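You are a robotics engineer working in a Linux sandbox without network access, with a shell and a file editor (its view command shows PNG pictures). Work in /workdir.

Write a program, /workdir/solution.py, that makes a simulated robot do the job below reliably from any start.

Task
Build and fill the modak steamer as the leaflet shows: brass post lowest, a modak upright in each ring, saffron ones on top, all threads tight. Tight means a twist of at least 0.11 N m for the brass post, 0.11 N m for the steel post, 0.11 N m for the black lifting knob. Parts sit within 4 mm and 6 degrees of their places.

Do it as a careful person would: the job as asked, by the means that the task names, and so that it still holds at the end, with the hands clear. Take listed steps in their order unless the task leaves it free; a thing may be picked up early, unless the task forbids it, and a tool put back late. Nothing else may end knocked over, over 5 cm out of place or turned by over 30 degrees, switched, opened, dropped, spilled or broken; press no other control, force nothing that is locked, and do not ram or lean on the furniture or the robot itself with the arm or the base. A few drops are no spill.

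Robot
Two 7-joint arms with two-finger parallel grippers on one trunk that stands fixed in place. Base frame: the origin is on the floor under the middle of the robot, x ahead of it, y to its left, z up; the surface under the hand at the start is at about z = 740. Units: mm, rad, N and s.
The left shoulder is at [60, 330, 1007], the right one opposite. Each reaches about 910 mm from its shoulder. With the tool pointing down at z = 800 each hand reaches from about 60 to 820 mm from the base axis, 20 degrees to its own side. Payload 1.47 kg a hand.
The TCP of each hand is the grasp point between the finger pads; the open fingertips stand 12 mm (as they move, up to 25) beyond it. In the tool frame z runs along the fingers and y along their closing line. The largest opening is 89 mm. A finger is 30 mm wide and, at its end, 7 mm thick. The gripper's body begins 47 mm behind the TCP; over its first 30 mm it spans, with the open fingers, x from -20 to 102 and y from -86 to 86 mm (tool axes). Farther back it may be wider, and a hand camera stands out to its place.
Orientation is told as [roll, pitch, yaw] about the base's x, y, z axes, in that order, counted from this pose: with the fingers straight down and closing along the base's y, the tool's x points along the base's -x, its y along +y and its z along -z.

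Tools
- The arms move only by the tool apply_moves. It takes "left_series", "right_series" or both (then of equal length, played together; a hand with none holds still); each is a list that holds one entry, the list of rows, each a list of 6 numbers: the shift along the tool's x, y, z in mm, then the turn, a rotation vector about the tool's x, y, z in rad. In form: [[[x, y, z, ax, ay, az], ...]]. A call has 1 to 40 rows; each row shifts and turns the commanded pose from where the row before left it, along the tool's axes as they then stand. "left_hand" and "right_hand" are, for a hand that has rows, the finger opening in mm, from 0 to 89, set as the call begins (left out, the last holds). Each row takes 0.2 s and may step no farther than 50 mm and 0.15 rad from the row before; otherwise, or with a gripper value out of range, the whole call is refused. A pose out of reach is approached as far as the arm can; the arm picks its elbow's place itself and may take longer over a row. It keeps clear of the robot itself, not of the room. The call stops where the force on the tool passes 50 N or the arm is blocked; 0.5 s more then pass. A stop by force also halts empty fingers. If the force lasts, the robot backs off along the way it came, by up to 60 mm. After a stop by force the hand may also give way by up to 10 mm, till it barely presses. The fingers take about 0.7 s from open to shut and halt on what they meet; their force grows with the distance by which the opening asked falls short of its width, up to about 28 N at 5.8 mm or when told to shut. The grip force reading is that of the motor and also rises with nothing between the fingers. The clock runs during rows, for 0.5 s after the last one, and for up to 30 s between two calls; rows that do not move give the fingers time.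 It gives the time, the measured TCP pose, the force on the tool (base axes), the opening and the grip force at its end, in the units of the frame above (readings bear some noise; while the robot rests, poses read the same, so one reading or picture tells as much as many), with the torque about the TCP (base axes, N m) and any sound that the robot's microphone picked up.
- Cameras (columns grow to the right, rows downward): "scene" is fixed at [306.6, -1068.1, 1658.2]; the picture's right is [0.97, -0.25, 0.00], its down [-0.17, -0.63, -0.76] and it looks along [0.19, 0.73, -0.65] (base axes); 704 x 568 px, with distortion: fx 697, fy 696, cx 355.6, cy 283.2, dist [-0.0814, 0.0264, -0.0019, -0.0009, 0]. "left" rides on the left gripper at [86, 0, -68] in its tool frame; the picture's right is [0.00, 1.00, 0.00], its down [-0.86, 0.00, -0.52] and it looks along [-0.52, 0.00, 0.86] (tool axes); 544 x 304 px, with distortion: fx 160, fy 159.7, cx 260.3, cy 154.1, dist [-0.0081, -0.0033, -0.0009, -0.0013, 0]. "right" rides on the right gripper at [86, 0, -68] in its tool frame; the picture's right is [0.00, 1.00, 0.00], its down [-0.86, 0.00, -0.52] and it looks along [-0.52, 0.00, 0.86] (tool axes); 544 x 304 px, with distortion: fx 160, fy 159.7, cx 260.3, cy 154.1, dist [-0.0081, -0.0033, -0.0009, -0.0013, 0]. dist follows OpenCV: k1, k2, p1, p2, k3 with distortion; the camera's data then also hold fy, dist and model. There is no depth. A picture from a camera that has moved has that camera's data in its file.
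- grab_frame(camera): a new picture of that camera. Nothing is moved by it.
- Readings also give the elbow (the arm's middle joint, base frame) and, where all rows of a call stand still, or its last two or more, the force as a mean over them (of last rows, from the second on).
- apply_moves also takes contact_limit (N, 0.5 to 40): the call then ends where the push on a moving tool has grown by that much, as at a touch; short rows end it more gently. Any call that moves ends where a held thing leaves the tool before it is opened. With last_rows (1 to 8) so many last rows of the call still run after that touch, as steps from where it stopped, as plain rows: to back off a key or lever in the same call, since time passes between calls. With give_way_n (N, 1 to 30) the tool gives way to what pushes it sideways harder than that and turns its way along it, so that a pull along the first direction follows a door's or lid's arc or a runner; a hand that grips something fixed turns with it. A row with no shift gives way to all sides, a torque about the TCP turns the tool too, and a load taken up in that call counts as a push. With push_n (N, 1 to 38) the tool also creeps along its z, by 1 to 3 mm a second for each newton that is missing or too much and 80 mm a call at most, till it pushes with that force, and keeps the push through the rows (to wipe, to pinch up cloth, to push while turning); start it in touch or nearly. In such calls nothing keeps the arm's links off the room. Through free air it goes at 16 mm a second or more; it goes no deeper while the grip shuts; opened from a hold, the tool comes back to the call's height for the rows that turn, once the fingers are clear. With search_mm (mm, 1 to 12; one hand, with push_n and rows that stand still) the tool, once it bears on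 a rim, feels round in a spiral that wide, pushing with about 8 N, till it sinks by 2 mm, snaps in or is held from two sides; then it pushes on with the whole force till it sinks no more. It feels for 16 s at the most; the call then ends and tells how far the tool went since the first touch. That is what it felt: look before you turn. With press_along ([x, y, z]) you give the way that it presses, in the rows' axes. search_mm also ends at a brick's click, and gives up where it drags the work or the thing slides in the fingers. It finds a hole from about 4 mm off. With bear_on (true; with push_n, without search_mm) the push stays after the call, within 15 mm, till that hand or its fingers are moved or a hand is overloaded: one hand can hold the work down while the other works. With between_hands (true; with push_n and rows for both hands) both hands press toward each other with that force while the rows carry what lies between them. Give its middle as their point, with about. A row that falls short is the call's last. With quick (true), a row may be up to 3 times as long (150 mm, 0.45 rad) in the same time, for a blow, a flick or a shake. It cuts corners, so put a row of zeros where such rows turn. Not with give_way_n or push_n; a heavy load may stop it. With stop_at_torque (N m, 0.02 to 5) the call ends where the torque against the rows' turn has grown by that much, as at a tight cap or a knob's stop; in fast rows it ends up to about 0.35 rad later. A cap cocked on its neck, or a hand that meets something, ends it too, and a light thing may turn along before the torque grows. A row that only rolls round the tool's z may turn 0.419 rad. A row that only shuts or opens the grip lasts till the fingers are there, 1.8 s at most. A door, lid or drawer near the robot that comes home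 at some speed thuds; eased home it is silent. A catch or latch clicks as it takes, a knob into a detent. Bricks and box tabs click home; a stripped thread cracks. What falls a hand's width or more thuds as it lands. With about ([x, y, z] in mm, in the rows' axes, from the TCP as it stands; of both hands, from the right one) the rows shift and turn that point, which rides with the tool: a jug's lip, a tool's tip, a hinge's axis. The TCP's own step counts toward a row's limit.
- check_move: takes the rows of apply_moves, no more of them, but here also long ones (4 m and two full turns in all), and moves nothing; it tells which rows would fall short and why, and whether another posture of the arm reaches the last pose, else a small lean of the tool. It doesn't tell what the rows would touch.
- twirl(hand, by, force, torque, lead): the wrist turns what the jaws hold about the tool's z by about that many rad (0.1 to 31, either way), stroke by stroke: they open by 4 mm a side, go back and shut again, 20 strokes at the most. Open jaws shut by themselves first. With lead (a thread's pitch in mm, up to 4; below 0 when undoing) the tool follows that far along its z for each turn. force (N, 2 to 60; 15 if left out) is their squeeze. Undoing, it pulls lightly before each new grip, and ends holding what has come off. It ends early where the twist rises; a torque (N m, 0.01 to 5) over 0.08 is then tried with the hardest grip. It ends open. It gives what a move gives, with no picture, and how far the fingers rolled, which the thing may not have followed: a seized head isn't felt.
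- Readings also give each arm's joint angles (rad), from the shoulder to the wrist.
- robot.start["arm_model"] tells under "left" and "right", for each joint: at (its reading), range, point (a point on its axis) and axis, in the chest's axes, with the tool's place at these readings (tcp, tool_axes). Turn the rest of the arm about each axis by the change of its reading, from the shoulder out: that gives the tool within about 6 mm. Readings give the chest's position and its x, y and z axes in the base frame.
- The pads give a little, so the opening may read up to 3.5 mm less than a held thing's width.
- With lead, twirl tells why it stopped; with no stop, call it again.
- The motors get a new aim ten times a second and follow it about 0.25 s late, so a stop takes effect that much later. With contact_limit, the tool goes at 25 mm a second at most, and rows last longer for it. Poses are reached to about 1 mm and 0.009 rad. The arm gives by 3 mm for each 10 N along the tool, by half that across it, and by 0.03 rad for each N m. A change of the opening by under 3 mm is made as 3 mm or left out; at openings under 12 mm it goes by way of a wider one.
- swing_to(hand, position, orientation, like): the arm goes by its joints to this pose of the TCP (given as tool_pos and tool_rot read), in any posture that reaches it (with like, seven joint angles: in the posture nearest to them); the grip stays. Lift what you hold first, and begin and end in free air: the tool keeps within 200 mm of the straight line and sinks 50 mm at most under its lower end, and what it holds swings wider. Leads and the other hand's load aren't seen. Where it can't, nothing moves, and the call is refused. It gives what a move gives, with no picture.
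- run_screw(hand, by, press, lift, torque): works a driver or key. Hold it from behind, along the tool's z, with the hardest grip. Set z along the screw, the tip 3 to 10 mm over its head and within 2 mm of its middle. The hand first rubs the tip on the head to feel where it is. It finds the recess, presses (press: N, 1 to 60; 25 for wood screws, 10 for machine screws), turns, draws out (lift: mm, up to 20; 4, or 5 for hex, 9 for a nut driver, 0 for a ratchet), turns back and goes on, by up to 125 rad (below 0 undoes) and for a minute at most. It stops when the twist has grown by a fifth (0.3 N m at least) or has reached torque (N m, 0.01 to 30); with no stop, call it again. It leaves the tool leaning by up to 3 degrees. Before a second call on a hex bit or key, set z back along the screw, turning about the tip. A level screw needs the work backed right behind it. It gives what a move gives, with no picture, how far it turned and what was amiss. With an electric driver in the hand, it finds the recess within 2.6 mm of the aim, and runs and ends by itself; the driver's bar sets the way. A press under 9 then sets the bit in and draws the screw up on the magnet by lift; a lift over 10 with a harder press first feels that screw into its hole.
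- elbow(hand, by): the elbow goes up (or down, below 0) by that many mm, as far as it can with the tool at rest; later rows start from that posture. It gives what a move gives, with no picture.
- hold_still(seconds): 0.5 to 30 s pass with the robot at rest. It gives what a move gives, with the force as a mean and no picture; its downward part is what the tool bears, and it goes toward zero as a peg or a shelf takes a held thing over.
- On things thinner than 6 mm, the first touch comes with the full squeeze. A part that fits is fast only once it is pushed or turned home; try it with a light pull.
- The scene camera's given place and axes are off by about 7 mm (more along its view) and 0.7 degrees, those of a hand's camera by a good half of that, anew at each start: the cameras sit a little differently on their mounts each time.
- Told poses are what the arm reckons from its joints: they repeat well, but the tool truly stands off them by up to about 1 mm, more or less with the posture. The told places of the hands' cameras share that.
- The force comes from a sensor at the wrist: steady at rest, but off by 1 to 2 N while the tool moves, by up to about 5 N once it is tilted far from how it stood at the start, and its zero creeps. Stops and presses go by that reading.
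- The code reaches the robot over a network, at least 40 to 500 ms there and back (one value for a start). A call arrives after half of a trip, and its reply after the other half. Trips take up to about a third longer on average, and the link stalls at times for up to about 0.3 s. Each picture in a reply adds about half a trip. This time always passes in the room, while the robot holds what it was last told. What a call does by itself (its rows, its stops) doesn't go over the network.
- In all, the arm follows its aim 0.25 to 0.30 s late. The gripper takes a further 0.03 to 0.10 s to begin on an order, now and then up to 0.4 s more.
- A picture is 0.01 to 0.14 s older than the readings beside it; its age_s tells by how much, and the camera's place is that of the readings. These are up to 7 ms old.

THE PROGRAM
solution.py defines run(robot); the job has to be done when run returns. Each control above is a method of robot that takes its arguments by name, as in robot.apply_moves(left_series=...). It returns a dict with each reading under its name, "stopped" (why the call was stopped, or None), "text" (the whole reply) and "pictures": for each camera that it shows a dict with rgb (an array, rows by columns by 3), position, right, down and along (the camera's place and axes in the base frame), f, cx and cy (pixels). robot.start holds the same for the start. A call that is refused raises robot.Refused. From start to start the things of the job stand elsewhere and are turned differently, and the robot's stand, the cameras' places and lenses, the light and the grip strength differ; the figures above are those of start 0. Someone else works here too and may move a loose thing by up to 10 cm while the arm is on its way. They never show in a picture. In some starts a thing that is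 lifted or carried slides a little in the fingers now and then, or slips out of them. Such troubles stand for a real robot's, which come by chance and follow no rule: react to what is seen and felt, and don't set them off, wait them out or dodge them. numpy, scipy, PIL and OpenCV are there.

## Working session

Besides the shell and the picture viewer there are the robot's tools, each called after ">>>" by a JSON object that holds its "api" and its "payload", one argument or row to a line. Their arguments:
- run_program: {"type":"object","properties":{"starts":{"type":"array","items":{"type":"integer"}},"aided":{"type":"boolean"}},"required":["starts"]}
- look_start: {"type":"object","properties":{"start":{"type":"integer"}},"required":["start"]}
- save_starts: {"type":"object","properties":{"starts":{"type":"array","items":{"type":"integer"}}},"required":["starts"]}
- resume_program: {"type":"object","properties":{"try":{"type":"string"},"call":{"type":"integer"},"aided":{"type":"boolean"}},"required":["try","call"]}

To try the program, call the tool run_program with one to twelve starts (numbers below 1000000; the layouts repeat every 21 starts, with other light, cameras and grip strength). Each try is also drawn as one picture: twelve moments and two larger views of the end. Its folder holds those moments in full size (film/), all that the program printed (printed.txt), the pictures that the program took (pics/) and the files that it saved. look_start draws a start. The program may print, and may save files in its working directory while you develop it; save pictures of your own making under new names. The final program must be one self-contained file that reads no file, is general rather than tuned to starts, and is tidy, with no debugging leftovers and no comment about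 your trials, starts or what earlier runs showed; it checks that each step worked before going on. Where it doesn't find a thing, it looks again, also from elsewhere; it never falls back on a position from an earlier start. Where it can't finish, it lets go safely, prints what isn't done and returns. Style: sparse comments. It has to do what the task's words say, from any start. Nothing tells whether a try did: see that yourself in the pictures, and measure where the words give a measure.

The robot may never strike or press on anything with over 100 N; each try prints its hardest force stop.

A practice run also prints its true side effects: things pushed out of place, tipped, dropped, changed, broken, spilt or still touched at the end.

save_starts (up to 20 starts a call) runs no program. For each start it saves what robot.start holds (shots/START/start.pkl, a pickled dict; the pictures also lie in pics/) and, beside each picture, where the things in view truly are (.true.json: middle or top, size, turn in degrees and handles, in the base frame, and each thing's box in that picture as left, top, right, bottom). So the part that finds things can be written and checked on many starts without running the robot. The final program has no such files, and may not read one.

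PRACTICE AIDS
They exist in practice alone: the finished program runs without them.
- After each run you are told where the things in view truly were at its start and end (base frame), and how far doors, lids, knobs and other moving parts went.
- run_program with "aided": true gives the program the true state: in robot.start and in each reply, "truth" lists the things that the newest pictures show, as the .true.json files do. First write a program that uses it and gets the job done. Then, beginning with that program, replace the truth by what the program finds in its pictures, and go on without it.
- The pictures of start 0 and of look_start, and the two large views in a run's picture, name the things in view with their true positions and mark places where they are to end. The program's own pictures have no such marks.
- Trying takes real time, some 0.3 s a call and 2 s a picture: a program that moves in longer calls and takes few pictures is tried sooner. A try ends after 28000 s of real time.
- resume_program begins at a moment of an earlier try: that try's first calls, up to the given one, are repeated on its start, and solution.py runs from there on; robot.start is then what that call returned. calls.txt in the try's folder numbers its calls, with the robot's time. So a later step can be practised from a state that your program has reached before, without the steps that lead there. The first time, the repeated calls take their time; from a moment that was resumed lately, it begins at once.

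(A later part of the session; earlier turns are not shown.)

View /workdir/tmp/o.png

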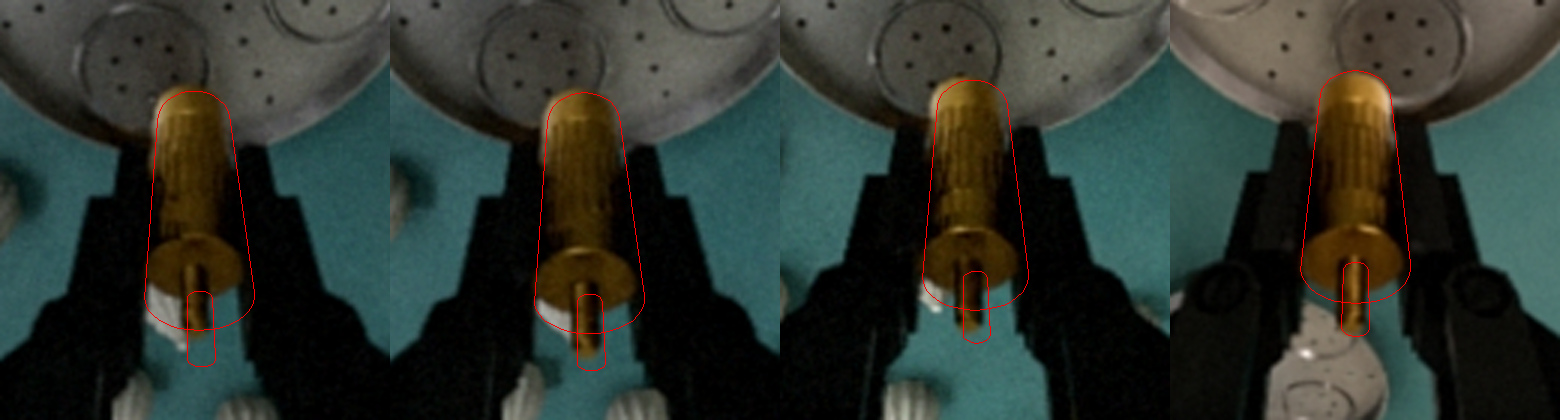

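```bash
cd /workdir && wc -l src/*.py dev/*.py && cat build.sh && cat src/a_geometry.py src/b_vision.py
```

```text
  100 src/a_geometry.py
  110 src/b_vision.py
  217 src/b_world.py
   65 src/b_xholds.py
  301 src/c_arm.py
  177 src/d_scene.py
  340 src/e_job.py
   21 dev/e1.py
   16 dev/e10.py
   19 dev/e11.py
   40 dev/e2.py
   37 dev/e3.py
   53 dev/e4.py
   10 dev/e5.py
   14 dev/e6.py
   63 dev/e7.py
   35 dev/e8.py
   19 dev/e9.py
  224 dev/lib0.py
   72 dev/log.py
   11 dev/x1.py
   21 dev/x2.py
   21 dev/x3.py
 1986 total
#!/bin/bash
cd /workdir && cat src/*.py "$@" > solution.py && python3 -m py_compile solution.py
"""Builds and fills the modak steamer. Lengths are in mm, headings and tilts in degrees."""
import itertools
import math
from dataclasses import dataclass
from functools import cache, cached_property

import cv2
import numpy as np
from scipy import ndimage
from scipy.optimize import least_squares, minimize
from scipy.spatial.transform import Rotation

TABLE = 740.0
UP = np.array([0.0, 0.0, 1.0])
DOWN = np.diag([-1.0, 1.0, -1.0])
CAMERA = np.array([86.0, 0.0, -68.0])


class Trouble(Exception):
    """A step did not work out."""


# ---------------------------------------------------------------- geometry

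def unit(v):
    return np.asarray(v, float) / np.linalg.norm(v)


def toward(degrees):
    return np.array([math.cos(math.radians(degrees)), math.sin(math.radians(degrees)), 0.0])


def heading_of(v):
    return math.degrees(math.atan2(v[1], v[0]))


def wrapped(degrees, period=360.0):
    return (degrees + period / 2) % period - period / 2


def apart(a, b):
    return math.hypot(a[0] - b[0], a[1] - b[1])


def at_height(p, z):
    return np.array([p[0], p[1], z], float)


def turn(vector):
    return cv2.Rodrigues(np.asarray(vector, float))[0]


def turn_vector(R):
    return cv2.Rodrigues(np.ascontiguousarray(R))[0].ravel()


def about(axis, degrees):
    return turn(np.asarray(axis, float) * math.radians(degrees))


def attitude(yaw, pitch=0.0, roll=0.0):
    """Tool axes; the camera is on the side opposite to yaw, and pitch swings the fingers to that side."""
    return about(UP, yaw) @ about([0, 1, 0], pitch) @ about([1, 0, 0], roll) @ DOWN


def pose(p, R=np.eye(3)):
    T = np.eye(4)
    T[:3, :3], T[:3, 3] = R, p
    return T


def shifted(T, by):
    return pose(T[:3, 3] + by, T[:3, :3])


def placed(T, points):
    return np.asarray(points, float) @ T[:3, :3].T + T[:3, 3]


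def swung(T, pivot, R):
    """A pose turned about a point."""
    return pose(pivot + R @ (T[:3, 3] - pivot), R @ T[:3, :3])


def spins(T, step=10):
    return [T @ pose([0, 0, 0], about(UP, a)) for a in range(0, 360, step)]


def between(A, B, step=40.0, winding=0):
    """Poses from A to B: the tool's z swings the short way while the tool spins about it."""
    normal = np.cross(A[:3, 2], B[:3, 2])
    size = np.linalg.norm(normal)
    swing = normal / max(size, 1e-9) * math.atan2(size, A[:3, 2] @ B[:3, 2])
    rest = (turn(swing) @ A[:3, :3]).T @ B[:3, :3]
    spin = math.atan2(rest[1, 0], rest[0, 0]) + 2 * math.pi * winding
    shift = B[:3, 3] - A[:3, 3]
    n = max(1, math.ceil(max(np.linalg.norm(shift) / step, (np.linalg.norm(swing) + abs(spin)) / 0.145)))
    return [pose(A[:3, 3] + f * shift, turn(f * swing) @ A[:3, :3] @ turn(f * spin * UP))
            for f in np.arange(1, n + 1) / n]


# ---------------------------------------------------------------- pictures

class Picture:
    """A hand camera's picture; its geometry follows the arm's latest estimate of the camera's mount."""

    def __init__(self, data, arm):
        self.rgb, self.arm, self.tool, self.load = data["rgb"], arm, arm.tool, arm.load
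        self.opening = float(arm.read("grip_width"))
        self.told = pose(data["position"], np.array([data["right"], data["down"], data["along"]]).T)
        self.focus, self.centre = np.array([data["f"], data["fy"]]), np.array([data["cx"], data["cy"]])
        self.dist = np.array(data["dist"], float)

    @property
    def frame(self):
        return self.told @ self.arm.mount

    def project(self, points, frame=None):
        frame = self.frame if frame is None else frame
        q = (np.asarray(points, float) - frame[:3, 3]) @ frame[:3, :3]
        x, y = (q[..., i] / np.maximum(q[..., 2], 0.3 * np.linalg.norm(q, axis=-1)) for i in (0, 1))
        k1, k2, p1, p2, k3 = self.dist
        r2 = x * x + y * y
        s = 1 + r2 * (k1 + r2 * (k2 + r2 * k3))
        return np.stack([x * s + 2 * p1 * x * y + p2 * (r2 + 2 * x * x),
                         y * s + 2 * p2 * x * y + p1 * (r2 + 2 * y * y)], -1) * self.focus + self.centre

    def on_plane(self, pixels, plane):
        """Where the pixels' rays meet the xy plane of a pose, in that pose's axes."""
        flat = cv2.undistortPoints(((pixels - self.centre) / self.focus).reshape(-1, 1, 2), np.eye(3), self.dist)
        frame = np.linalg.inv(plane) @ self.frame
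        rays = np.c_[flat.reshape(-1, 2), np.ones(len(flat))] @ frame[:3, :3].T
        return (frame[:3, 3] - rays * frame[2, 3] / rays[:, 2:])[:, :2]

    def sample(self, image, points):
        return cv2.remap(image, self.project(points).astype(np.float32), None, cv2.INTER_LINEAR)

    def outline(self, parts, grow=0):
        mask = np.zeros(self.rgb.shape[:2], np.uint8)
        for points in parts:
            cv2.fillConvexPoly(mask, cv2.convexHull(np.rint(self.project(points)).astype(np.int32)), 1)
        return cv2.dilate(mask, np.ones((2 * grow + 1, 2 * grow + 1))) > 0

    @cached_property
    def unblocked(self):
        """The pixels that the gripper and its load leave free."""
        fingers = finger_points(self.opening)
        parts = [fingers[side * fingers[:, 1] > 0] for side in (-1, 1)] + ([] if self.load is None else [self.load])
        mask = self.outline([placed(self.tool, points) for points in parts], 10)
        mask[245:] = True
        return ~mask

    @cached_property
    def cover(self):
        """From 0 on the green-blue table, even in shadow or glare, to 1 on anything else."""
        r, g, b = cv2.split(cv2.GaussianBlur(self.rgb.astype(np.float32), (0, 0), 0.6))
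        tint = (0.75 * g + 0.25 * b - r) / (g + r + 12)
        usual = np.median(tint[tint > 0.1]) if (tint > 0.1).any() else 0.2
        local = cv2.morphologyEx(cv2.GaussianBlur(tint, (0, 0), 2), cv2.MORPH_CLOSE, np.ones((45, 45)))
        local = np.clip(cv2.GaussianBlur(local, (0, 0), 5), 0.45 * usual, usual)
        black = (0.27 - g / np.median(g[tint >= min(usual, tint.max())])) / 0.12
        return np.clip(np.maximum((0.75 - tint / local) / 0.6, black), 0, 1).astype(np.float32)


CELL = 2.0
GRID = np.stack(np.meshgrid(np.arange(150, 1150, CELL), np.arange(-850, 950, CELL), indexing="ij"), -1)


def cell_of(points):
    return np.clip(np.rint((np.asarray(points)[..., :2] - GRID[0, 0]) / CELL), 0,
                   np.array(GRID.shape[:2]) - 1).astype(int)


def disc(radius):
    size = 2 * round(radius / CELL) + 1
    return cv2.getStructuringElement(cv2.MORPH_ELLIPSE, (size, size))


class Chart:
    """The table from above, each place taken from the picture that sees it most steeply."""

    def __init__(self, pictures, hidden=()):
        points = np.dstack([GRID, np.full(GRID.shape[:2], TABLE + 12)])
        slope = np.full(GRID.shape[:2], 1.0)
        layers = np.zeros((*GRID.shape[:2], 4), np.float32)
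        for picture in pictures:
            eye = picture.frame[:3, 3]
            reach = eye[2] - TABLE - 12
            (i0, j0), (i1, j1) = cell_of(eye - reach), cell_of(eye + reach)
            part = np.s_[i0:i1 + 1, j0:j1 + 1]
            free = (picture.unblocked & ~picture.outline(hidden, 3)).astype(np.float32)
            steep = np.linalg.norm(GRID[part] - eye[:2], axis=2) / reach
            better = (picture.sample(free, points[part]) > 0.99) & (steep < slope[part])
            slope[part][better] = steep[better]
            layers[part][better] = picture.sample(np.dstack([picture.rgb, picture.cover]), points[part])[better]
        self.seen, self.rgb, self.cover = slope < 1.0, layers[..., :3], layers[..., 3]


class Ground:
    """Heights over the table, widened by 2, 5, 10 and 50 mm."""

    def __init__(self, heights):
        self.heights = heights
        self.maps = {by: cv2.dilate(heights, disc(by)) for by in (2, 5, 10)}
        self.maps[50] = cv2.dilate(self.maps[10], np.ones((33, 33)))

    def above(self, points, widened):
        i, j = cell_of(points).T
        return (points[:, 2] - self.maps[widened][i, j]).min() - TABLE
```

```bash
cd /workdir && cat src/b_world.py src/b_xholds.py
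```

```text
# ---------------------------------------------------------------- parts

# Each solid is a list of convex pieces, each a list of (radius, height) turned about the z axis.
POST = [[(11, 0), (11, 60)], [(2.5, 60), (2.5, 72)]]
KNOB = [[(11, 0), (11, 15)], [(9, 15), (9, 43)], [(9, 43), (15, 48), (15, 63), (11, 67)]]
MODAK = [[(15.5, 0), (18, 5), (18.8, 12), (17.2, 19), (13, 26), (6.5, 34)], [(6.5, 34), (2.5, 41), (2.3, 43)]]
PLATE = [[(76, 0), (78, 15)]]
BASE = [[(80, 0), (83, 24)], [(15, 0), (15, 32)], [(2.5, 32), (2.5, 46)]]
SOLIDS = {"brass post": POST, "steel post": POST, "knob": KNOB, "white modak": MODAK, "saffron modak": MODAK,
          "plate": PLATE, "base": BASE}
RODS = ("brass post", "steel post", "knob")
FLOOR = 1.6
BOSS = TABLE + 32
STOREY = 60 + FLOOR
RINGS = np.array([50 * toward(a) for a in range(0, 360, 90)])
HOLES = np.array([r * toward(a) for a in range(45, 360, 90) for r in (28, 42, 56, 68)]
                 + [ring + 11 * toward(a) for ring in RINGS for a in range(0, 360, 60)]) + FLOOR * UP


def surface(solid, T, around=32):
    circle = np.array([toward(a) for a in np.arange(around) * 360 / around])
    return [placed(T, np.vstack([r * circle + z * UP for r, z in piece])) for piece in solid]


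@dataclass(eq=False)
class Thing:
    """Something on the table; if it lies on its side, heading is where its top points."""
    kind: str
    at: np.ndarray
    heading: float = 0.0
    lying: bool = False

    @property
    def solid(self):
        return SOLIDS.get(self.kind, MODAK)

    @property
    def radius(self):
        return 38 if self.lying and self.kind in RODS else max(r for piece in self.solid for r, _ in piece) + 2

    @property
    def frame(self):
        """The pose of the middle of its foot, with z along its axis."""
        if not self.lying:
            return pose(at_height(self.at, TABLE), about(UP, self.heading))
        rise, middle, height = ((0, 36, 11) if self.solid is POST else (5, 34, 14) if self.solid is KNOB
                                else (-31, 13, 19.5))
        R = about(UP, self.heading) @ about([0, 1, 0], 90 - rise)
        return pose(at_height(self.at, TABLE + height) - middle * R[:, 2], R)

    @property
    def parts(self):
        return surface(self.solid, self.frame)


def hull_cells(points):
    return cv2.convexHull(cell_of(points)[:, ::-1].astype(np.int32).copy())


def raise_to(heights, points):
    patch = np.zeros(heights.shape, np.uint8)
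    cv2.fillConvexPoly(patch, hull_cells(points), 1)
    np.maximum(heights, np.float32(points[:, 2].max() - TABLE), out=heights, where=patch > 0)


# ---------------------------------------------------------------- finding things

def things_in(chart):
    """The things that a chart shows whole, and the cells of all else that is not bare table."""
    gaps, _ = ndimage.label(chart.seen & (chart.cover < 0.5))
    sizes = np.bincount(gaps.ravel(), minlength=2)
    sizes[0] = 0
    bare = gaps == sizes.argmax()
    mask = ndimage.binary_opening(chart.seen & ~bare, np.ones((2, 2)))
    light = np.median(chart.rgb[bare], axis=0) if bare.any() else np.ones(3)
    red, blue = chart.rgb[..., 0], chart.rgb[..., 2]
    yellow, black = red - blue > 0.35 * (red + blue) + 4, chart.rgb.max(axis=2) < 0.38 * light[1]
    depth = cv2.distanceTransform(mask.astype(np.uint8), cv2.DIST_L2, cv2.DIST_MASK_PRECISE) * CELL
    peaks = np.argwhere((depth > 17) & (depth == cv2.dilate(depth, disc(14))))
    things = []
    for i, j in sorted(peaks, key=lambda cell: -depth[tuple(cell)]):
        r = depth[i, j]
        if not mask[i, j] or 25 < r < 68 or r > 96:
            continue
        n = int(r / CELL) + 8
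        part = np.s_[max(i - n, 0):i + n + 1, max(j - n, 0):j + n + 1]
        away = np.linalg.norm(GRID[part] - GRID[i, j], axis=2)
        inside, ring = away < r + 5, (away > r + 5) & (away < r + 10)
        if not chart.seen[part][inside].all() or mask[part][ring].mean() > 0.27:
            continue
        own = inside & mask[part]
        if r > 60:
            kind = "base" if math.sqrt(own.sum() / math.pi) * CELL > 80.3 else "plate"
        elif black[part][away < r - 3].mean() < 0.3:
            kind = "saffron modak" if yellow[part][own].mean() > 0.4 else "white modak"
        else:
            continue
        things.append(Thing(kind, GRID[part][own].mean(axis=0)))
        mask[part][inside] = False
    blobs, _ = ndimage.label(mask, np.ones((3, 3)))
    unseen = set(np.unique(blobs[cv2.dilate((~chart.seen).astype(np.uint8), disc(3)) > 0]))
    for label, part in enumerate(ndimage.find_objects(blobs), 1):
        own = blobs[part] == label
        area = own.sum() * CELL ** 2
        if label in unseen or area > 4000:
            continue
        mask[part][own] = False
        if area < 220 or depth[part][own].max() < 5:
            continue
        points = GRID[part][own]
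        spread, axes = np.linalg.eigh(np.cov(points.T))
        length = math.sqrt(12 * spread[1])
        kind = ("other" if area > 2600 or length > 95 else "brass post" if yellow[part][own].mean() > 0.4
                else "knob" if black[part][own].sum() * CELL ** 2 > 260 else "steel post")
        things.append(Thing(kind, points.mean(axis=0), heading_of(axes[:, 1]), length > 45 and kind in RODS))
    return things, mask


def fit_outline(picture, thing):
    """The thing moved to where its outline agrees best with the picture, and the share that still disagrees."""
    pixels = picture.project(np.vstack(thing.parts))
    low = np.clip(pixels.min(axis=0) - 14, 0, np.array(picture.rgb.shape[1::-1]) - 2).astype(int)
    high = np.clip(pixels.max(axis=0) + 14, low + 2, picture.rgb.shape[1::-1]).astype(int)
    box = np.s_[low[1]:high[1], low[0]:high[0]]
    cover, free = picture.cover[box], picture.unblocked[box]

    def varied(x):
        return Thing(thing.kind, thing.at + 2 * x[:2], thing.heading + 4 * x[2:].sum(), thing.lying)

    def drawn(x):
        fine = np.zeros(4 * np.array(cover.shape), np.uint8)
        for points in varied(x).parts:
            corners = np.rint(16 * (4 * (picture.project(points) - low) + 1.5)).astype(np.int32)
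            cv2.fillConvexPoly(fine, cv2.convexHull(corners), 255, shift=4)
        coarse = cv2.resize(fine, cover.shape[::-1], interpolation=cv2.INTER_AREA)
        return cv2.GaussianBlur(coarse.astype(np.float32) / 255, (0, 0), 0.8)

    x = np.zeros(3 if thing.lying else 2)
    for size in (1.0, 0.4):
        simplex = np.vstack([x, x + size * np.eye(len(x))])
        x = minimize(lambda x: ((drawn(x) - cover)[free] ** 2).sum(), x, method="Nelder-Mead",
                     options={"initial_simplex": simplex, "xatol": 0.02, "fatol": 0.05}).x
    shape = drawn(x)
    near = free & (cv2.dilate(shape, np.ones((11, 11))) > 0.5)
    return varied(x), ((shape - cover)[near] ** 2).sum() / max(shape[free].sum(), 1.0)


def dark_spots(picture):
    grey = np.log(picture.rgb[..., 0].astype(np.float32) + 12)
    dip = cv2.GaussianBlur(grey, (0, 0), 2.4) - cv2.GaussianBlur(grey, (0, 0), 1.0)
    soft = cv2.GaussianBlur(grey, (0, 0), 1.3)
    xx, yy, xy = (cv2.Sobel(soft, -1, *order) for order in ((2, 0), (0, 2), (1, 1)))
    hollow = (xx + yy) / 2 - np.hypot((xx - yy) / 2, xy)
    v, u = np.nonzero(((hollow == ndimage.maximum_filter(hollow, 5)) & (hollow > 0.035))[2:-2, 2:-2])
    u, v = u + 2, v + 2

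    def peak(before, after):
        return np.clip((after - before) / np.maximum(2 * (2 * dip[v, u] - after - before), 1e-6), -1, 1)

    return np.c_[u + peak(dip[v, u - 1], dip[v, u + 1]), v + peak(dip[v - 1, u], dip[v + 1, u])]


def nudged(T, x):
    """A pose shifted by x[:3] and turned by x[3:] hundredths of a radian, in its own axes."""
    return T @ pose(x[:3], turn(np.asarray(x[3:6]) / 100))


def find_plate(picture, guesses, yaws, within, free=range(6)):
    """A plate's pose from its holes, near one of the guessed poses, with the holes that were matched and their pixels."""
    spots, best = dark_spots(picture), (0, None)
    if len(spots) < 8:
        return None
    bins = int(2 * within / 1.2) + 2
    for guess in guesses:
        flat = picture.on_plane(spots, shifted(guess, FLOOR * guess[:3, 2]))
        flat = flat[np.linalg.norm(flat, axis=1) < 70 + within]
        for yaw in yaws:
            votes = (flat[:, None] - (HOLES @ about(UP, yaw).T)[:, :2]).reshape(-1, 2)
            i, j = ((votes[np.abs(votes).max(axis=1) < within] + within) / 1.2).astype(int).T
            tally = np.bincount(i * bins + j, minlength=bins * bins).reshape(bins, bins)
            tally = tally[1:, 1:] + tally[:-1, 1:] + tally[1:, :-1] + tally[:-1, :-1]
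            if tally.max() > best[0]:
                offset = (np.array(np.unravel_index(tally.argmax(), tally.shape)) + 1) * 1.2 - within
                best = tally.max(), guess @ pose([*offset, 0], about(UP, yaw))
    T, axes = best[1], np.eye(6)[list(free)]
    for tolerance in (3.0, 2.0, 1.2, 1.0) if best[0] >= 7 else ():
        gaps = np.linalg.norm(picture.project(placed(T, HOLES))[:, None] - spots, axis=2)
        hit = gaps.min(axis=1) < tolerance
        if hit.sum() < 9:
            break
        holes, pixels = HOLES[hit], spots[gaps.argmin(axis=1)[hit]]
        T = nudged(T, least_squares(lambda x: (picture.project(placed(nudged(T, x @ axes), holes)) - pixels).ravel(),
                                    np.zeros(len(axes)), loss="soft_l1", f_scale=0.3).x @ axes)
    else:
        return (T, holes, pixels) if best[0] >= 7 else None
    return None


def solve_mount(sightings, plate):
    """The camera's offset from its told place, from views of one level plate; also the mean miss in pixels."""
    def misses(x):
        T = nudged(plate, [x[6], x[7], x[8], 0, 0, x[9]])
        return np.concatenate([(picture.project(placed(T, holes), nudged(picture.told, x)) - pixels).ravel()
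                               for picture, holes, pixels in sightings] + [x[:3] / 20, x[3:6] / 2, 6 * x[8:9]])

    fit = least_squares(misses, np.zeros(10), loss="soft_l1", f_scale=0.5)
    return nudged(np.eye(4), fit.x), np.abs(fit.fun).mean()



def still_there(picture, thing):
    """Whether something fills the thing's outline, less a small margin."""
    core = [[(max(r - 6, 0), z) for r, z in piece] for piece in thing.solid[:1]]
    points = np.vstack(surface(core, thing.frame))[None]
    seen = picture.sample(picture.unblocked.astype(np.float32), points) > 0.99
    return seen.sum() < 12 or (picture.sample(picture.cover, points)[seen] > 0.4).mean() > 0.7


# ---------------------------------------------------------------- ways to hold things

@dataclass(eq=False)
class Hold:
    """The tool's pose in a thing's frame, the thing's width there, and the room the fingers leave when open."""
    thing: Thing
    grip: np.ndarray
    width: float
    room: float

    @property
    def soft(self):
        return self.thing.solid is MODAK

    @property
    def opening(self):
        return min(89.0, self.width + self.room)

    @property
    def parting(self):
        return self.width + 7.5 if self.soft and not self.thing.lying else self.opening

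    @property
    def load(self):
        """Points all through the thing, in the tool's axes."""
        pieces = surface(self.thing.solid, np.linalg.inv(self.grip))
        return np.vstack([f * p + (1 - f) * p.mean(axis=0) for p in pieces for f in np.linspace(0, 1, 6)])


def pinch(point, low, yaw, pitch, width):
    """The tool pose whose pads are centred on a point while their lowest corner is at the height low."""
    t, h, tip = math.radians(abs(pitch)), point[2] - low, fingertip(width)
    middle = (min(h / max(math.tan(t), 1e-6), 30 / math.cos(t) - h * math.tan(t)) - h * math.tan(t)) / 2
    ahead = (15 * math.cos(t) - tip * math.sin(t) - middle) * np.sign(pitch)
    return pose(at_height(point, low + 15 * math.sin(t) + tip * math.cos(t)) - ahead * toward(yaw), attitude(yaw, pitch))


def holds(thing, most=50):
    """The ways to hold a thing with the tool tilted by no more than most, the best first."""
    F, heading = thing.frame, thing.heading

    def hold(T, width, room):
        return Hold(thing, np.linalg.inv(F) @ T, width, room)

    if thing.solid is PLATE:
        for pitch, roll, spoke, side in sorted(
                itertools.product((0, 9, -9, 18, -18, 27), (0, 7, 14), (45, 30, 60), (90, -90)),
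                key=lambda c: abs(c[0]) + 1.3 * c[1] + abs(c[2] - 45) / 3):
            rim = placed(F, 76.7 * toward(spoke) + 12 * UP)
            T = pinch(rim, TABLE + 6, heading + spoke + side, pitch, 3)
            yield hold(swung(T, rim, about(toward(heading + spoke + 90), roll)), 3.2, 17)
        return
    pitches = [p for p in (0, 8, 15, -8, 22, -15, 29, -22, 36, -29, 42, -36, 48, -42) if abs(p) <= most]
    if not thing.lying:
        z, low, width = (12, 4.8, 38) if thing.solid is MODAK else (45, 28, 22) if thing.solid is POST else (56, 40, 30)
        for pitch in pitches:
            yield hold(pinch(F[:3, 3] + z * UP, TABLE + low, heading, pitch, width), width, 15)
        return
    z, width, length = (12, 38, 0) if thing.solid is MODAK else (37, 22, 72) if thing.solid is POST else (55, 30, 67)
    for pitch, side in itertools.product(pitches, (0, 180)):
        yield hold(pinch(placed(F, z * UP), TABLE + 2.5, heading + side, pitch, width), width, 17)
    for pitch, side in itertools.product(pitches if length else (), (90, -90)):
        yield hold(pinch(placed(F, length / 2 * UP), TABLE + 2.5, heading + side, pitch, length), length, 22)
```

```bash
cd /workdir && cat src/c_arm.py src/d_scene.py
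```

```text
# ---------------------------------------------------------------- arms

def fingertip(opening):
    return float(np.interp(opening, [20, 40, 56, 72, 89], [25, 24, 22.5, 19.5, 12]))


def block(xs, ys, zs):
    return np.array(list(itertools.product(xs, ys, zs)), float)


@cache
def finger_points(opening):
    tip, out = fingertip(opening), []
    for back, thick in ((0, 7.5), (6, 7.5), (12, 13), (20, 14), (28, 15), (36, 18), (44, 27), (54, 36), (64, 45)):
        ys = opening / 2 + np.array([0.5, thick / 2, thick])
        out.append(block(np.linspace(-15, 15, 6), np.r_[ys, -ys].clip(-86, 86), [tip - back]))
    return np.vstack(out)


PALM = block(np.linspace(-20, 20, 5), np.linspace(-50, 50, 11), [-47])
HOUSING = np.vstack([
    block([-12, 12], [-86, -70, 70, 86], [-55, -75]),
    block([-28, 0, 28], np.linspace(-52, 52, 7), [-75, -100]),
    block([-38, 0, 38], np.linspace(-45, 45, 7), [-125, -150]),
    block([-58, -45], [-16, 0, 16], [-85, -108, -130]),
    block([45, 60], [-13, 0, 13], [-95]),
    *(block([x], [-13, 0, 13], [z]) for x, z in ((75, -73), (84, -67), (93, -62), (103, -77), (112, -92)))])


def hand_clear(T, ground, opening, load=None, wide=False):
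    """Whether the hand and its load are above everything; wide asks for room to spare."""
    near, gap = (10, 8) if wide else (2, 1)
    return (ground.above(placed(T, finger_points(opening)), near) > gap
            and ground.above(placed(T, PALM), near) > gap
            and ground.above(placed(T, HOUSING), 10) > gap + 3
            and (load is None or ground.above(placed(T, load), near) > gap))


class Arm:
    def __init__(self, robot, side):
        self.robot, self.side, self.reading = robot, side, robot.start
        model, chest = robot.start["arm_model"][side], np.array(robot.start["chest position"])
        self.zero, self.limits = np.array(model["at"]), np.array(model["range"])
        self.points = np.array(model["point"]) + chest
        self.axes = np.array([unit(a) for a in model["axis"]])
        self.rest = pose(np.array(model["tcp"]) + chest, Rotation.from_matrix(np.array(model["tool_axes"]).T).as_matrix())
        self.crosses = np.array([np.cross(np.eye(3), a) for a in self.axes])
        self.shoulder = self.points[0]
        self.mount, self.calibrated = np.eye(4), False
        self.aim, self.opening = self.tool, 89.0
        self.hold = self.load = None

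    def read(self, name):
        return np.array(self.reading[f"{self.side}_{name}"], float)

    @property
    def tool(self):
        return pose(self.read("tool_pos"), Rotation.from_euler("xyz", self.read("tool_rot")).as_matrix() @ DOWN)

    @property
    def joints(self):
        return self.read("joint angles")

    @property
    def holding(self):
        if self.hold is None:
            return False
        if self.hold.soft:
            return self.read("grasp_force") > 0.8
        return self.read("grip_width") > max(1.2, self.hold.width - 13)

    def take(self, hold):
        self.hold, self.load = hold, hold and hold.load

    def outward(self, p):
        return heading_of(np.asarray(p)[:2] - self.shoulder[:2])

    def forward(self, q):
        d = (q - self.zero)[:, None, None]
        links = np.tile(np.eye(4), (7, 1, 1))
        links[:, :3, :3] += np.sin(d) * self.crosses + (1 - np.cos(d)) * self.crosses @ self.crosses
        links[:, :3, 3] = self.points - np.einsum("nij,nj->ni", links[:, :3, :3], self.points)
        for i in range(1, 7):
            links[i] = links[i - 1] @ links[i]
        points = np.einsum("nij,nj->ni", links[:, :3, :3], self.points) + links[:, :3, 3]
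        return links[6] @ self.rest, points, np.einsum("nij,nj->ni", links[:, :3, :3], self.axes)

    def follow(self, q, T, rounds=12):
        """The joints and their places once the arm has followed to a near pose, or None if it cannot."""
        for _ in range(rounds):
            now, points, axes = self.forward(q)
            error = np.r_[(T[:3, 3] - now[:3, 3]) / 300, turn_vector(T[:3, :3] @ now[:3, :3].T)]
            if np.abs(error).max() < 2e-3:
                return q, points
            J = np.vstack([np.cross(axes, now[:3, 3] - points).T / 300, axes.T])
            step = J.T @ np.linalg.solve(J @ J.T + 1e-3 * np.eye(6), error)
            q = q + step / max(1.0, np.abs(step).max() / 0.4)
        return None

    def comfortable(self, q, points, slack=0.0):
        stretch, edge = np.linalg.norm(points[5] - self.shoulder), 0.1 + 3 * slack
        bent_wrist = q[5] > 0.2 + 2 * slack and abs(q[4]) < 1.8 - 4 * slack
        straight_wrist = stretch > 570 + 400 * slack and q[5] > 2 * slack - 0.1 and abs(q[4]) < 0.9 - 4 * slack
        return ((bent_wrist or straight_wrist) and stretch < 646 - 30 * slack
                and np.all(q > self.limits[:, 0] + edge) and np.all(q < self.limits[:, 1] - edge))

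    def posture(self, T):
        """The joints for a pose with the elbow up, or None."""
        if np.linalg.norm(T[:3, 3] - 247 * T[:3, 2] - self.shoulder) > 740:
            return None
        q = np.array([math.radians(self.outward(T[:3, 3] - 247 * T[:3, 2])) * self.axes[0, 2], 0.4, 0, 1.6, 0, 1.2, 0])
        rest = self.forward(q)[0][:3, :3].T @ T[:3, :3]
        spin = math.atan2(rest[1, 0] - rest[0, 1], rest[0, 0] + rest[1, 1])
        q[6] = spin * np.sign(self.axes[6] @ self.rest[:3, 2])
        found = self.follow(q, T, 25)
        if found is None:
            return None
        found[0][6] = wrapped(found[0][6], 2 * math.pi)
        return found if self.comfortable(*found, slack=0.05) else None

    def arm_clear(self, points, ground):
        return ground.above(np.vstack([np.linspace(points[3], points[5], 6), points[6]]), 50) > 50

    def stance(self, T, ground, opening, load=None, wide=False):
        """The joints and their places at a pose that is in reach and clear of everything, or None."""
        state = hand_clear(T, ground, opening, load, wide) and self.posture(T)
        return state if state and self.arm_clear(state[1], ground) else None

    def approaches(self, hold, frames, ground, bare, loaded):
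        """For a thing in any of these frames: the tool's pose and the one above it to come down from, the easiest first."""
        found, load, opening = [], hold.load, hold.parting if loaded else hold.opening
        for F in frames:
            T = F @ hold.grip
            state = T[2, 2] < -0.64 and self.stance(T, bare, opening)
            if not state:
                continue
            fingers = placed(T, finger_points(opening))
            least = max(26.0, placed(T, load)[:, 2].max() - fingers[:, 2].min() + 11)
            raised = (shifted(T, (least + more) * UP) for more in (0, 12, 25, 45, 80, 130))
            hover = next((H for H in raised if hand_clear(H, ground, opening, load if loaded else None, True)), None)
            if hover is not None and self.stance(hover, ground, opening):
                cost = (abs(state[0][6]) / 2 + max(0.0, np.linalg.norm(state[1][5] - self.shoulder) - 590) / 12
                        + 4 * (bare.above(fingers, 5) < 1) + 1.5 * (bare.above(fingers, 10) < 1)
                        + (hover[2, 3] - T[2, 3]) / 60)
                found.append((cost, T, hover))
        return [c[1:] for c in sorted(found, key=lambda c: c[0])]

    def trace(self, q, path, ground=None):
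        """The joints at the end of a path, or None if the arm cannot go it."""
        for T in path:
            state = self.follow(q, T)
            if state is None or not self.comfortable(*state) or np.abs(state[0] - q).max() > 0.45:
                return None
            if ground and not (hand_clear(T, ground, self.opening, self.load, True) and self.arm_clear(state[1], ground)):
                return None
            q = state[0]
        return q

    def detours(self, goal):
        start = self.aim
        yield []
        for rise, pull, neutral in sorted(itertools.product(range(0, 330, 40), (0, 50, 130), (0, 1)),
                                          key=lambda c: c[0] + 1.5 * c[1] + 120 * c[2]):
            z = max(start[2, 3], goal[2, 3]) + rise
            if z > 1130:
                continue
            a, b = (pose(at_height(T[:3, 3], z) - pull * toward(self.outward(T[:3, 3]))
                         * (apart(T[:3, 3], self.shoulder) > 500), T[:3, :3]) for T in (start, goal))
            if not neutral:
                yield [a, b]
                continue
            out = self.outward(a[:3, 3] + b[:3, 3] - self.shoulder)
            for spin in (180, 100, 260):
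                yield [a, pose(at_height(self.shoulder + 520 * toward(out), z), attitude(out + spin)), b]

    def route(self, goal, ground, then=()):
        """A clear path to the goal from which the poses in then can be reached, or None."""
        step = 45 if self.load is None else 30
        for stops in self.detours(goal):
            q, last, path = self.joints, self.aim, []
            for T in stops + [goal]:
                if np.allclose(T, last, atol=0.01):
                    continue
                for winding in (0, -1, 1):
                    leg = between(last, T, step, winding)
                    end = self.trace(q, leg, ground)
                    if end is not None:
                        break
                else:
                    break
                q, last, path = end, T, path + leg + [T]
            else:
                if self.trace(q, [T for a, b in zip([goal, *then], then) for T in between(a, b)]) is not None:
                    return path + [goal]
        return None

    def travel(self, goal, ground, then=()):
        path = self.route(goal, ground, then)
        stopped = self.play(path) if path else None
        if stopped:
            raise Trouble(stopped)
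        return path is not None

    def rise(self, by):
        """Goes straight up, as far as the reach allows."""
        path = [shifted(self.aim, z * UP) for z in np.arange(10, by + 1, 10)]
        while self.trace(self.joints, path) is None:
            path.pop()
        if path:
            self.play(path)

    def park(self, ground):
        out = math.copysign(38, self.shoulder[1])
        home = pose(at_height(self.shoulder + 400 * toward(out), 1070), attitude(out + 180))
        if not self.travel(home, ground):
            self.rise(1000 - self.tool[2, 3])
        like = self.posture(home)[0]
        if np.abs(self.joints - like).max() > 0.1:
            self.reading = self.robot.swing_to(
                hand=self.side, position=home[:3, 3].tolist(), like=like.tolist(),
                orientation=Rotation.from_matrix(home[:3, :3] @ DOWN.T).as_euler("xyz").tolist())
            self.aim = self.tool

    def viewpoints(self, target, distance, ground, turns):
        """Tool poses that see the target, from straight above where reach and room allow."""
        out, found = self.outward(target), []
        for lean, spin in itertools.product(range(0, 45, 8), turns):
            tip = about(toward(out + 90), -lean)
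            R, eye = tip @ attitude(out + 180 + spin, 12.5), target + distance * tip @ UP
            T = pose(eye - R @ CAMERA, R)
            state = self.stance(T, ground, self.opening, self.load, wide=True)
            if state:
                hidden = ground.above(np.linspace(target + 85 * tip @ UP, eye, 12), 10) < 0 and distance < 320
                cost = lean / 3 + abs(state[0][6] - self.joints[6]) + 6 * max(0, 0.55 - state[0][5]) + 20 * hidden
                found.append((cost, T))
        return [T for _, T in sorted(found, key=lambda c: c[0])]

    def look(self, target, distances, ground, turns=range(-135, 136, 45)):
        if self.hold is None and self.opening < 89:
            self.grip(89)
        for distance in distances:
            for T in self.viewpoints(target, distance, ground, turns)[:3]:
                if self.travel(T, ground):
                    return self.picture()
        return None

    def play(self, path, opening=None, **options):
        """Runs through the poses; gives why the arm stopped early, if it did."""
        rows = []
        for T in path:
            step = np.linalg.inv(self.aim) @ T
            rows.append([float(v) for v in np.r_[step[:3, 3], turn_vector(step[:3, :3])]])
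            self.aim = T
        if opening is not None:
            options[f"{self.side}_hand"] = self.opening = float(opening)
        for i in range(0, len(rows), 40):
            self.reading = self.robot.apply_moves(**{f"{self.side}_series": [rows[i:i + 40]]}, **options)
            if self.reading["stopped"]:
                self.aim = self.tool
                return self.reading["stopped"]
        # The commanded pose cannot be read, so its estimate is drawn toward the readings, which scatter round it.
        miss = np.linalg.inv(self.aim) @ self.tool
        share = 1.0 if np.linalg.norm(miss[:3, 3]) > 4 else 0.3 if np.abs(rows).sum() > 2 else 0.0
        self.aim = self.aim @ pose(share * miss[:3, 3], turn(share * turn_vector(miss[:3, :3])))
        return None

    def move(self, T, step=30.0):
        stopped = self.play(between(self.aim, T, step))
        if stopped:
            raise Trouble(stopped)

    def lower(self, T, limit, step):
        """Goes down to a pose unless it touches something first; gives how far above the pose it ended."""
        self.play(between(self.aim, T, step), contact_limit=limit)
        if self.hold and not self.holding:
            raise Trouble(f"the {self.hold.thing.kind} slipped out")
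        return self.tool[2, 3] - T[2, 3]

    def grip(self, opening):
        self.play([self.aim] * 4, opening)
        return float(self.read("grip_width"))

    def squeeze(self, hold):
        """Shuts on a thing, on a soft one with only about 4 N; tells whether the thing is there."""
        if not hold.soft:
            return -3.5 < self.grip(0) - hold.width < 4 and self.read("grip_width") > 1.2
        asked = hold.width + 0.2
        while asked > hold.width - 6:
            self.grip(asked)
            self.play([self.aim] * 2)
            force = float(self.read("grasp_force"))
            if 2.4 < force < 6.3:
                return True
            self.grip(asked + 6)
            asked -= 0.9 if force < 0.5 else (3.9 - force) / 4.8
        return False

    def picture(self):
        return Picture(self.robot.grab_frame(camera=self.side)["pictures"][self.side], self)


# ---------------------------------------------------------------- the table and what is known of it

LEVEL = (0, 1, 5)


class Workshop:
    def __init__(self, robot):
        self.arms = [Arm(robot, "left"), Arm(robot, "right")]
        self.things, self.scenery = [], np.ones(GRID.shape[:2], bool)
        self.top = None
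        self.above_top = []
        self.working = None

    def stack_parts(self):
        if self.top is None:
            return []
        height = self.top[2, 3] - TABLE
        parts = surface([[(84, -height), (84, 24 - height), (79, 15)]], self.top)
        return parts + [points for solid, at in self.above_top for points in surface(solid, self.top @ pose(at))]

    def ground(self, without=None):
        far = self.scenery & (GRID[..., 0] > 780)
        heights = np.where(far, np.minimum(20 + 1.8 * CELL * far.cumsum(axis=0), 280), 45 * self.scenery)
        heights = heights.astype(np.float32)
        parts = self.stack_parts()
        if parts:
            raise_to(heights, parts[0])
            heights[np.linalg.norm(GRID - self.top[:2, 3], axis=2) < 78] = self.top[2, 3] - TABLE + FLOOR + 1
        for points in parts[1:] + [p for thing in self.things if thing is not without for p in thing.parts]:
            raise_to(heights, points)
        return Ground(heights)

    def note(self, pictures):
        """Brings the list of things up to date wherever the pictures show the table."""
        chart = Chart(pictures, self.stack_parts())
        found, rest = things_in(chart)
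        for old, new in itertools.product(self.things, found):
            if {old.kind, new.kind} == {"base", "plate"} and apart(old.at, new.at) < 12:
                new.kind = old.kind
        room = cv2.distanceTransform((chart.seen & ~rest).astype(np.uint8), cv2.DIST_L2, 5) * CELL
        self.things = found + [old for old in self.things if room[tuple(cell_of(old.at))] < 0.6 * old.radius
                               and all(apart(old.at, new.at) > 0.5 * max(old.radius, new.radius) for new in found)]
        return chart, rest

    def survey(self, arm, pictures=None):
        if pictures is None:
            rows = (600, 340, 80) if arm.shoulder[1] > 0 else (-460, -190)
            spots = [(x, y, TABLE) for k, y in enumerate(rows) for x in (400, 630, 850)[::1 - 2 * (k % 2)]]
            ground = self.ground()
            pictures = [p for p in (arm.look(np.array(spot), [320], ground, (0, -30, 30)) for spot in spots) if p]
        chart, rest = self.note(pictures)
        self.scenery[chart.seen] = rest[chart.seen]
        return pictures

    def take_turn(self, arm):
        """Sends the other arm out of the way, and gives this one a fresh posture if it needs one."""
        for other in self.arms:
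            if other is not arm and self.working in (other, None):
                other.park(self.ground())
        if self.working is None or abs(arm.joints[2]) > 0.75:
            arm.park(self.ground())
        self.working = arm

    def calibrate(self, arm, plate):
        """Finds how the hand's camera really sits, from a plate's holes seen from all round."""
        sightings, turns, ground = [], [], self.ground()
        for spin, distance in ((-120, 200), (-80, 150), (-40, 220), (0, 150), (40, 220), (80, 150), (120, 200)):
            picture = arm.look(plate[:3, 3], [distance], ground, [spin])
            guesses = [shifted(plate, dz * UP) for dz in range(-18, 19, 3)]
            found = picture and find_plate(picture, guesses, range(0, 180, 2), 36)
            if found and len(found[1]) >= 18:
                if sightings and found[0][:3, 0] @ seen[:3, 0] < 0:
                    found = found[0], found[1] * [-1, -1, 1], found[2]
                else:
                    seen = pose(at_height(found[0][:3, 3], plate[2, 3]), about(UP, heading_of(found[0][:3, 0])))
                sightings.append((picture, *found[1:]))
                turns.append(spin)
        if len(turns) >= 3 and np.ptp(turns) >= 80:
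            mount, miss = solve_mount(sightings, seen)
            if miss < 0.6:
                arm.mount, arm.calibrated = mount, True
        return arm.calibrated

    def ready(self, arm):
        self.take_turn(arm)
        if arm.calibrated:
            return
        pictures = self.survey(arm)
        plates = [thing.frame for thing in self.things if thing.kind == "plate"]
        plates += [] if self.top is None else [self.top]
        for plate in sorted(plates, key=lambda T: abs(apart(T[:3, 3], arm.shoulder) - 520))[:2]:
            if self.calibrate(arm, plate):
                self.survey(arm, pictures)
                return
        raise Trouble(f"found no plate to check the {arm.side} camera on")


    def resurvey(self):
        for arm in self.arms:
            if arm.calibrated:
                self.take_turn(arm)
                self.survey(arm)

    def nearest_arm(self, p):
        return min((arm for arm in self.arms if arm.calibrated), key=lambda arm: apart(arm.shoulder, p))

    def measure(self, picture, thing):
        """The thing as a close picture shows it, or None if it does not look like one."""
        if thing.kind in ("plate", "base"):
            found = find_plate(picture, [pose(at_height(thing.at, TABLE))], range(0, 180, 2), 14, LEVEL)
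            if found and len(found[1]) >= 16:
                return Thing("plate", found[0][:2, 3], heading_of(found[0][:3, 0]))
            if thing.kind == "plate" and (self.top is not None or self.of_kind("base")):
                return None
            guesses = [Thing("base", thing.at)]
        elif thing.lying and thing.kind in RODS:
            guesses = [Thing(thing.kind, thing.at, thing.heading + flip, True) for flip in (0, 180)]
        else:
            guesses = [Thing(thing.kind, thing.at)]
        best, misfit = min((fit_outline(picture, guess) for guess in guesses), key=lambda c: c[1])
        return best if misfit < 0.3 else None

    def of_kind(self, kind):
        return [thing for thing in self.things if thing.kind == kind]

    def inspect(self, arm, thing):
        """Looks at a thing from close by, following it if it has been moved."""
        near = (190, 240, 300) if thing.radius > 50 or thing.kind in RODS and not thing.lying else (150, 190, 240, 300)
        distances = near
        for _ in range(4):
            picture = arm.look(at_height(thing.at, TABLE + 12), distances, self.ground())
            if picture is None:
                break
            self.note([picture])
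            found = min(self.of_kind(thing.kind), key=lambda other: apart(other.at, thing.at), default=None)
            if found is None or apart(found.at, thing.at) > 140:
                if distances != near:
                    break
                distances = (310, 270)
            elif apart(found.at, thing.at) > 25 or distances != near:
                thing, distances = found, near
            else:
                self.things.remove(found)
                exact = self.measure(picture, found)
                self.things.append(exact or found)
                if exact is None or exact.kind != thing.kind:
                    break
                return exact
        raise Trouble(f"lost sight of the {thing.kind}")

    def find_stack(self, arm):
        """Measures where the top plate is now; gives the picture."""
        for distances in ((160, 190, 230, 280), (260, 220), (190, 230)):
            picture = arm.look(self.top[:3, 3], distances, self.ground())
            if picture is None:
                continue
            near = find_plate(picture, [self.top], np.arange(-12, 12.1, 1.5), 10, LEVEL)
            found = near or find_plate(picture, [self.top], range(-90, 90, 2), 115, LEVEL)
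            if found and len(found[1]) >= (10 if near else 14):
                self.top = found[0]
                if near:
                    return picture
        raise Trouble("cannot make out the top plate")

    def free_spots(self, thing, arms, need):
        """Places on the table with room round them, in easy reach of all these arms."""
        room = cv2.distanceTransform((self.ground(thing).heights == 0).astype(np.uint8), cv2.DIST_L2, 5) * CELL
        fine = room > need
        for arm in arms:
            fine &= np.abs(np.linalg.norm(GRID - arm.shoulder[:2], axis=2) - 525) < 125
        score = np.where(fine, np.minimum(room, need + 45) - 0.08 * np.linalg.norm(GRID - thing.at, axis=2), -np.inf)
        spots = []
        while len(spots) < 5 and np.isfinite(score.max()):
            spots.append(GRID[np.unravel_index(score.argmax(), score.shape)])
            score[np.linalg.norm(GRID - spots[-1], axis=2) < 70] = -np.inf
        return spots
```

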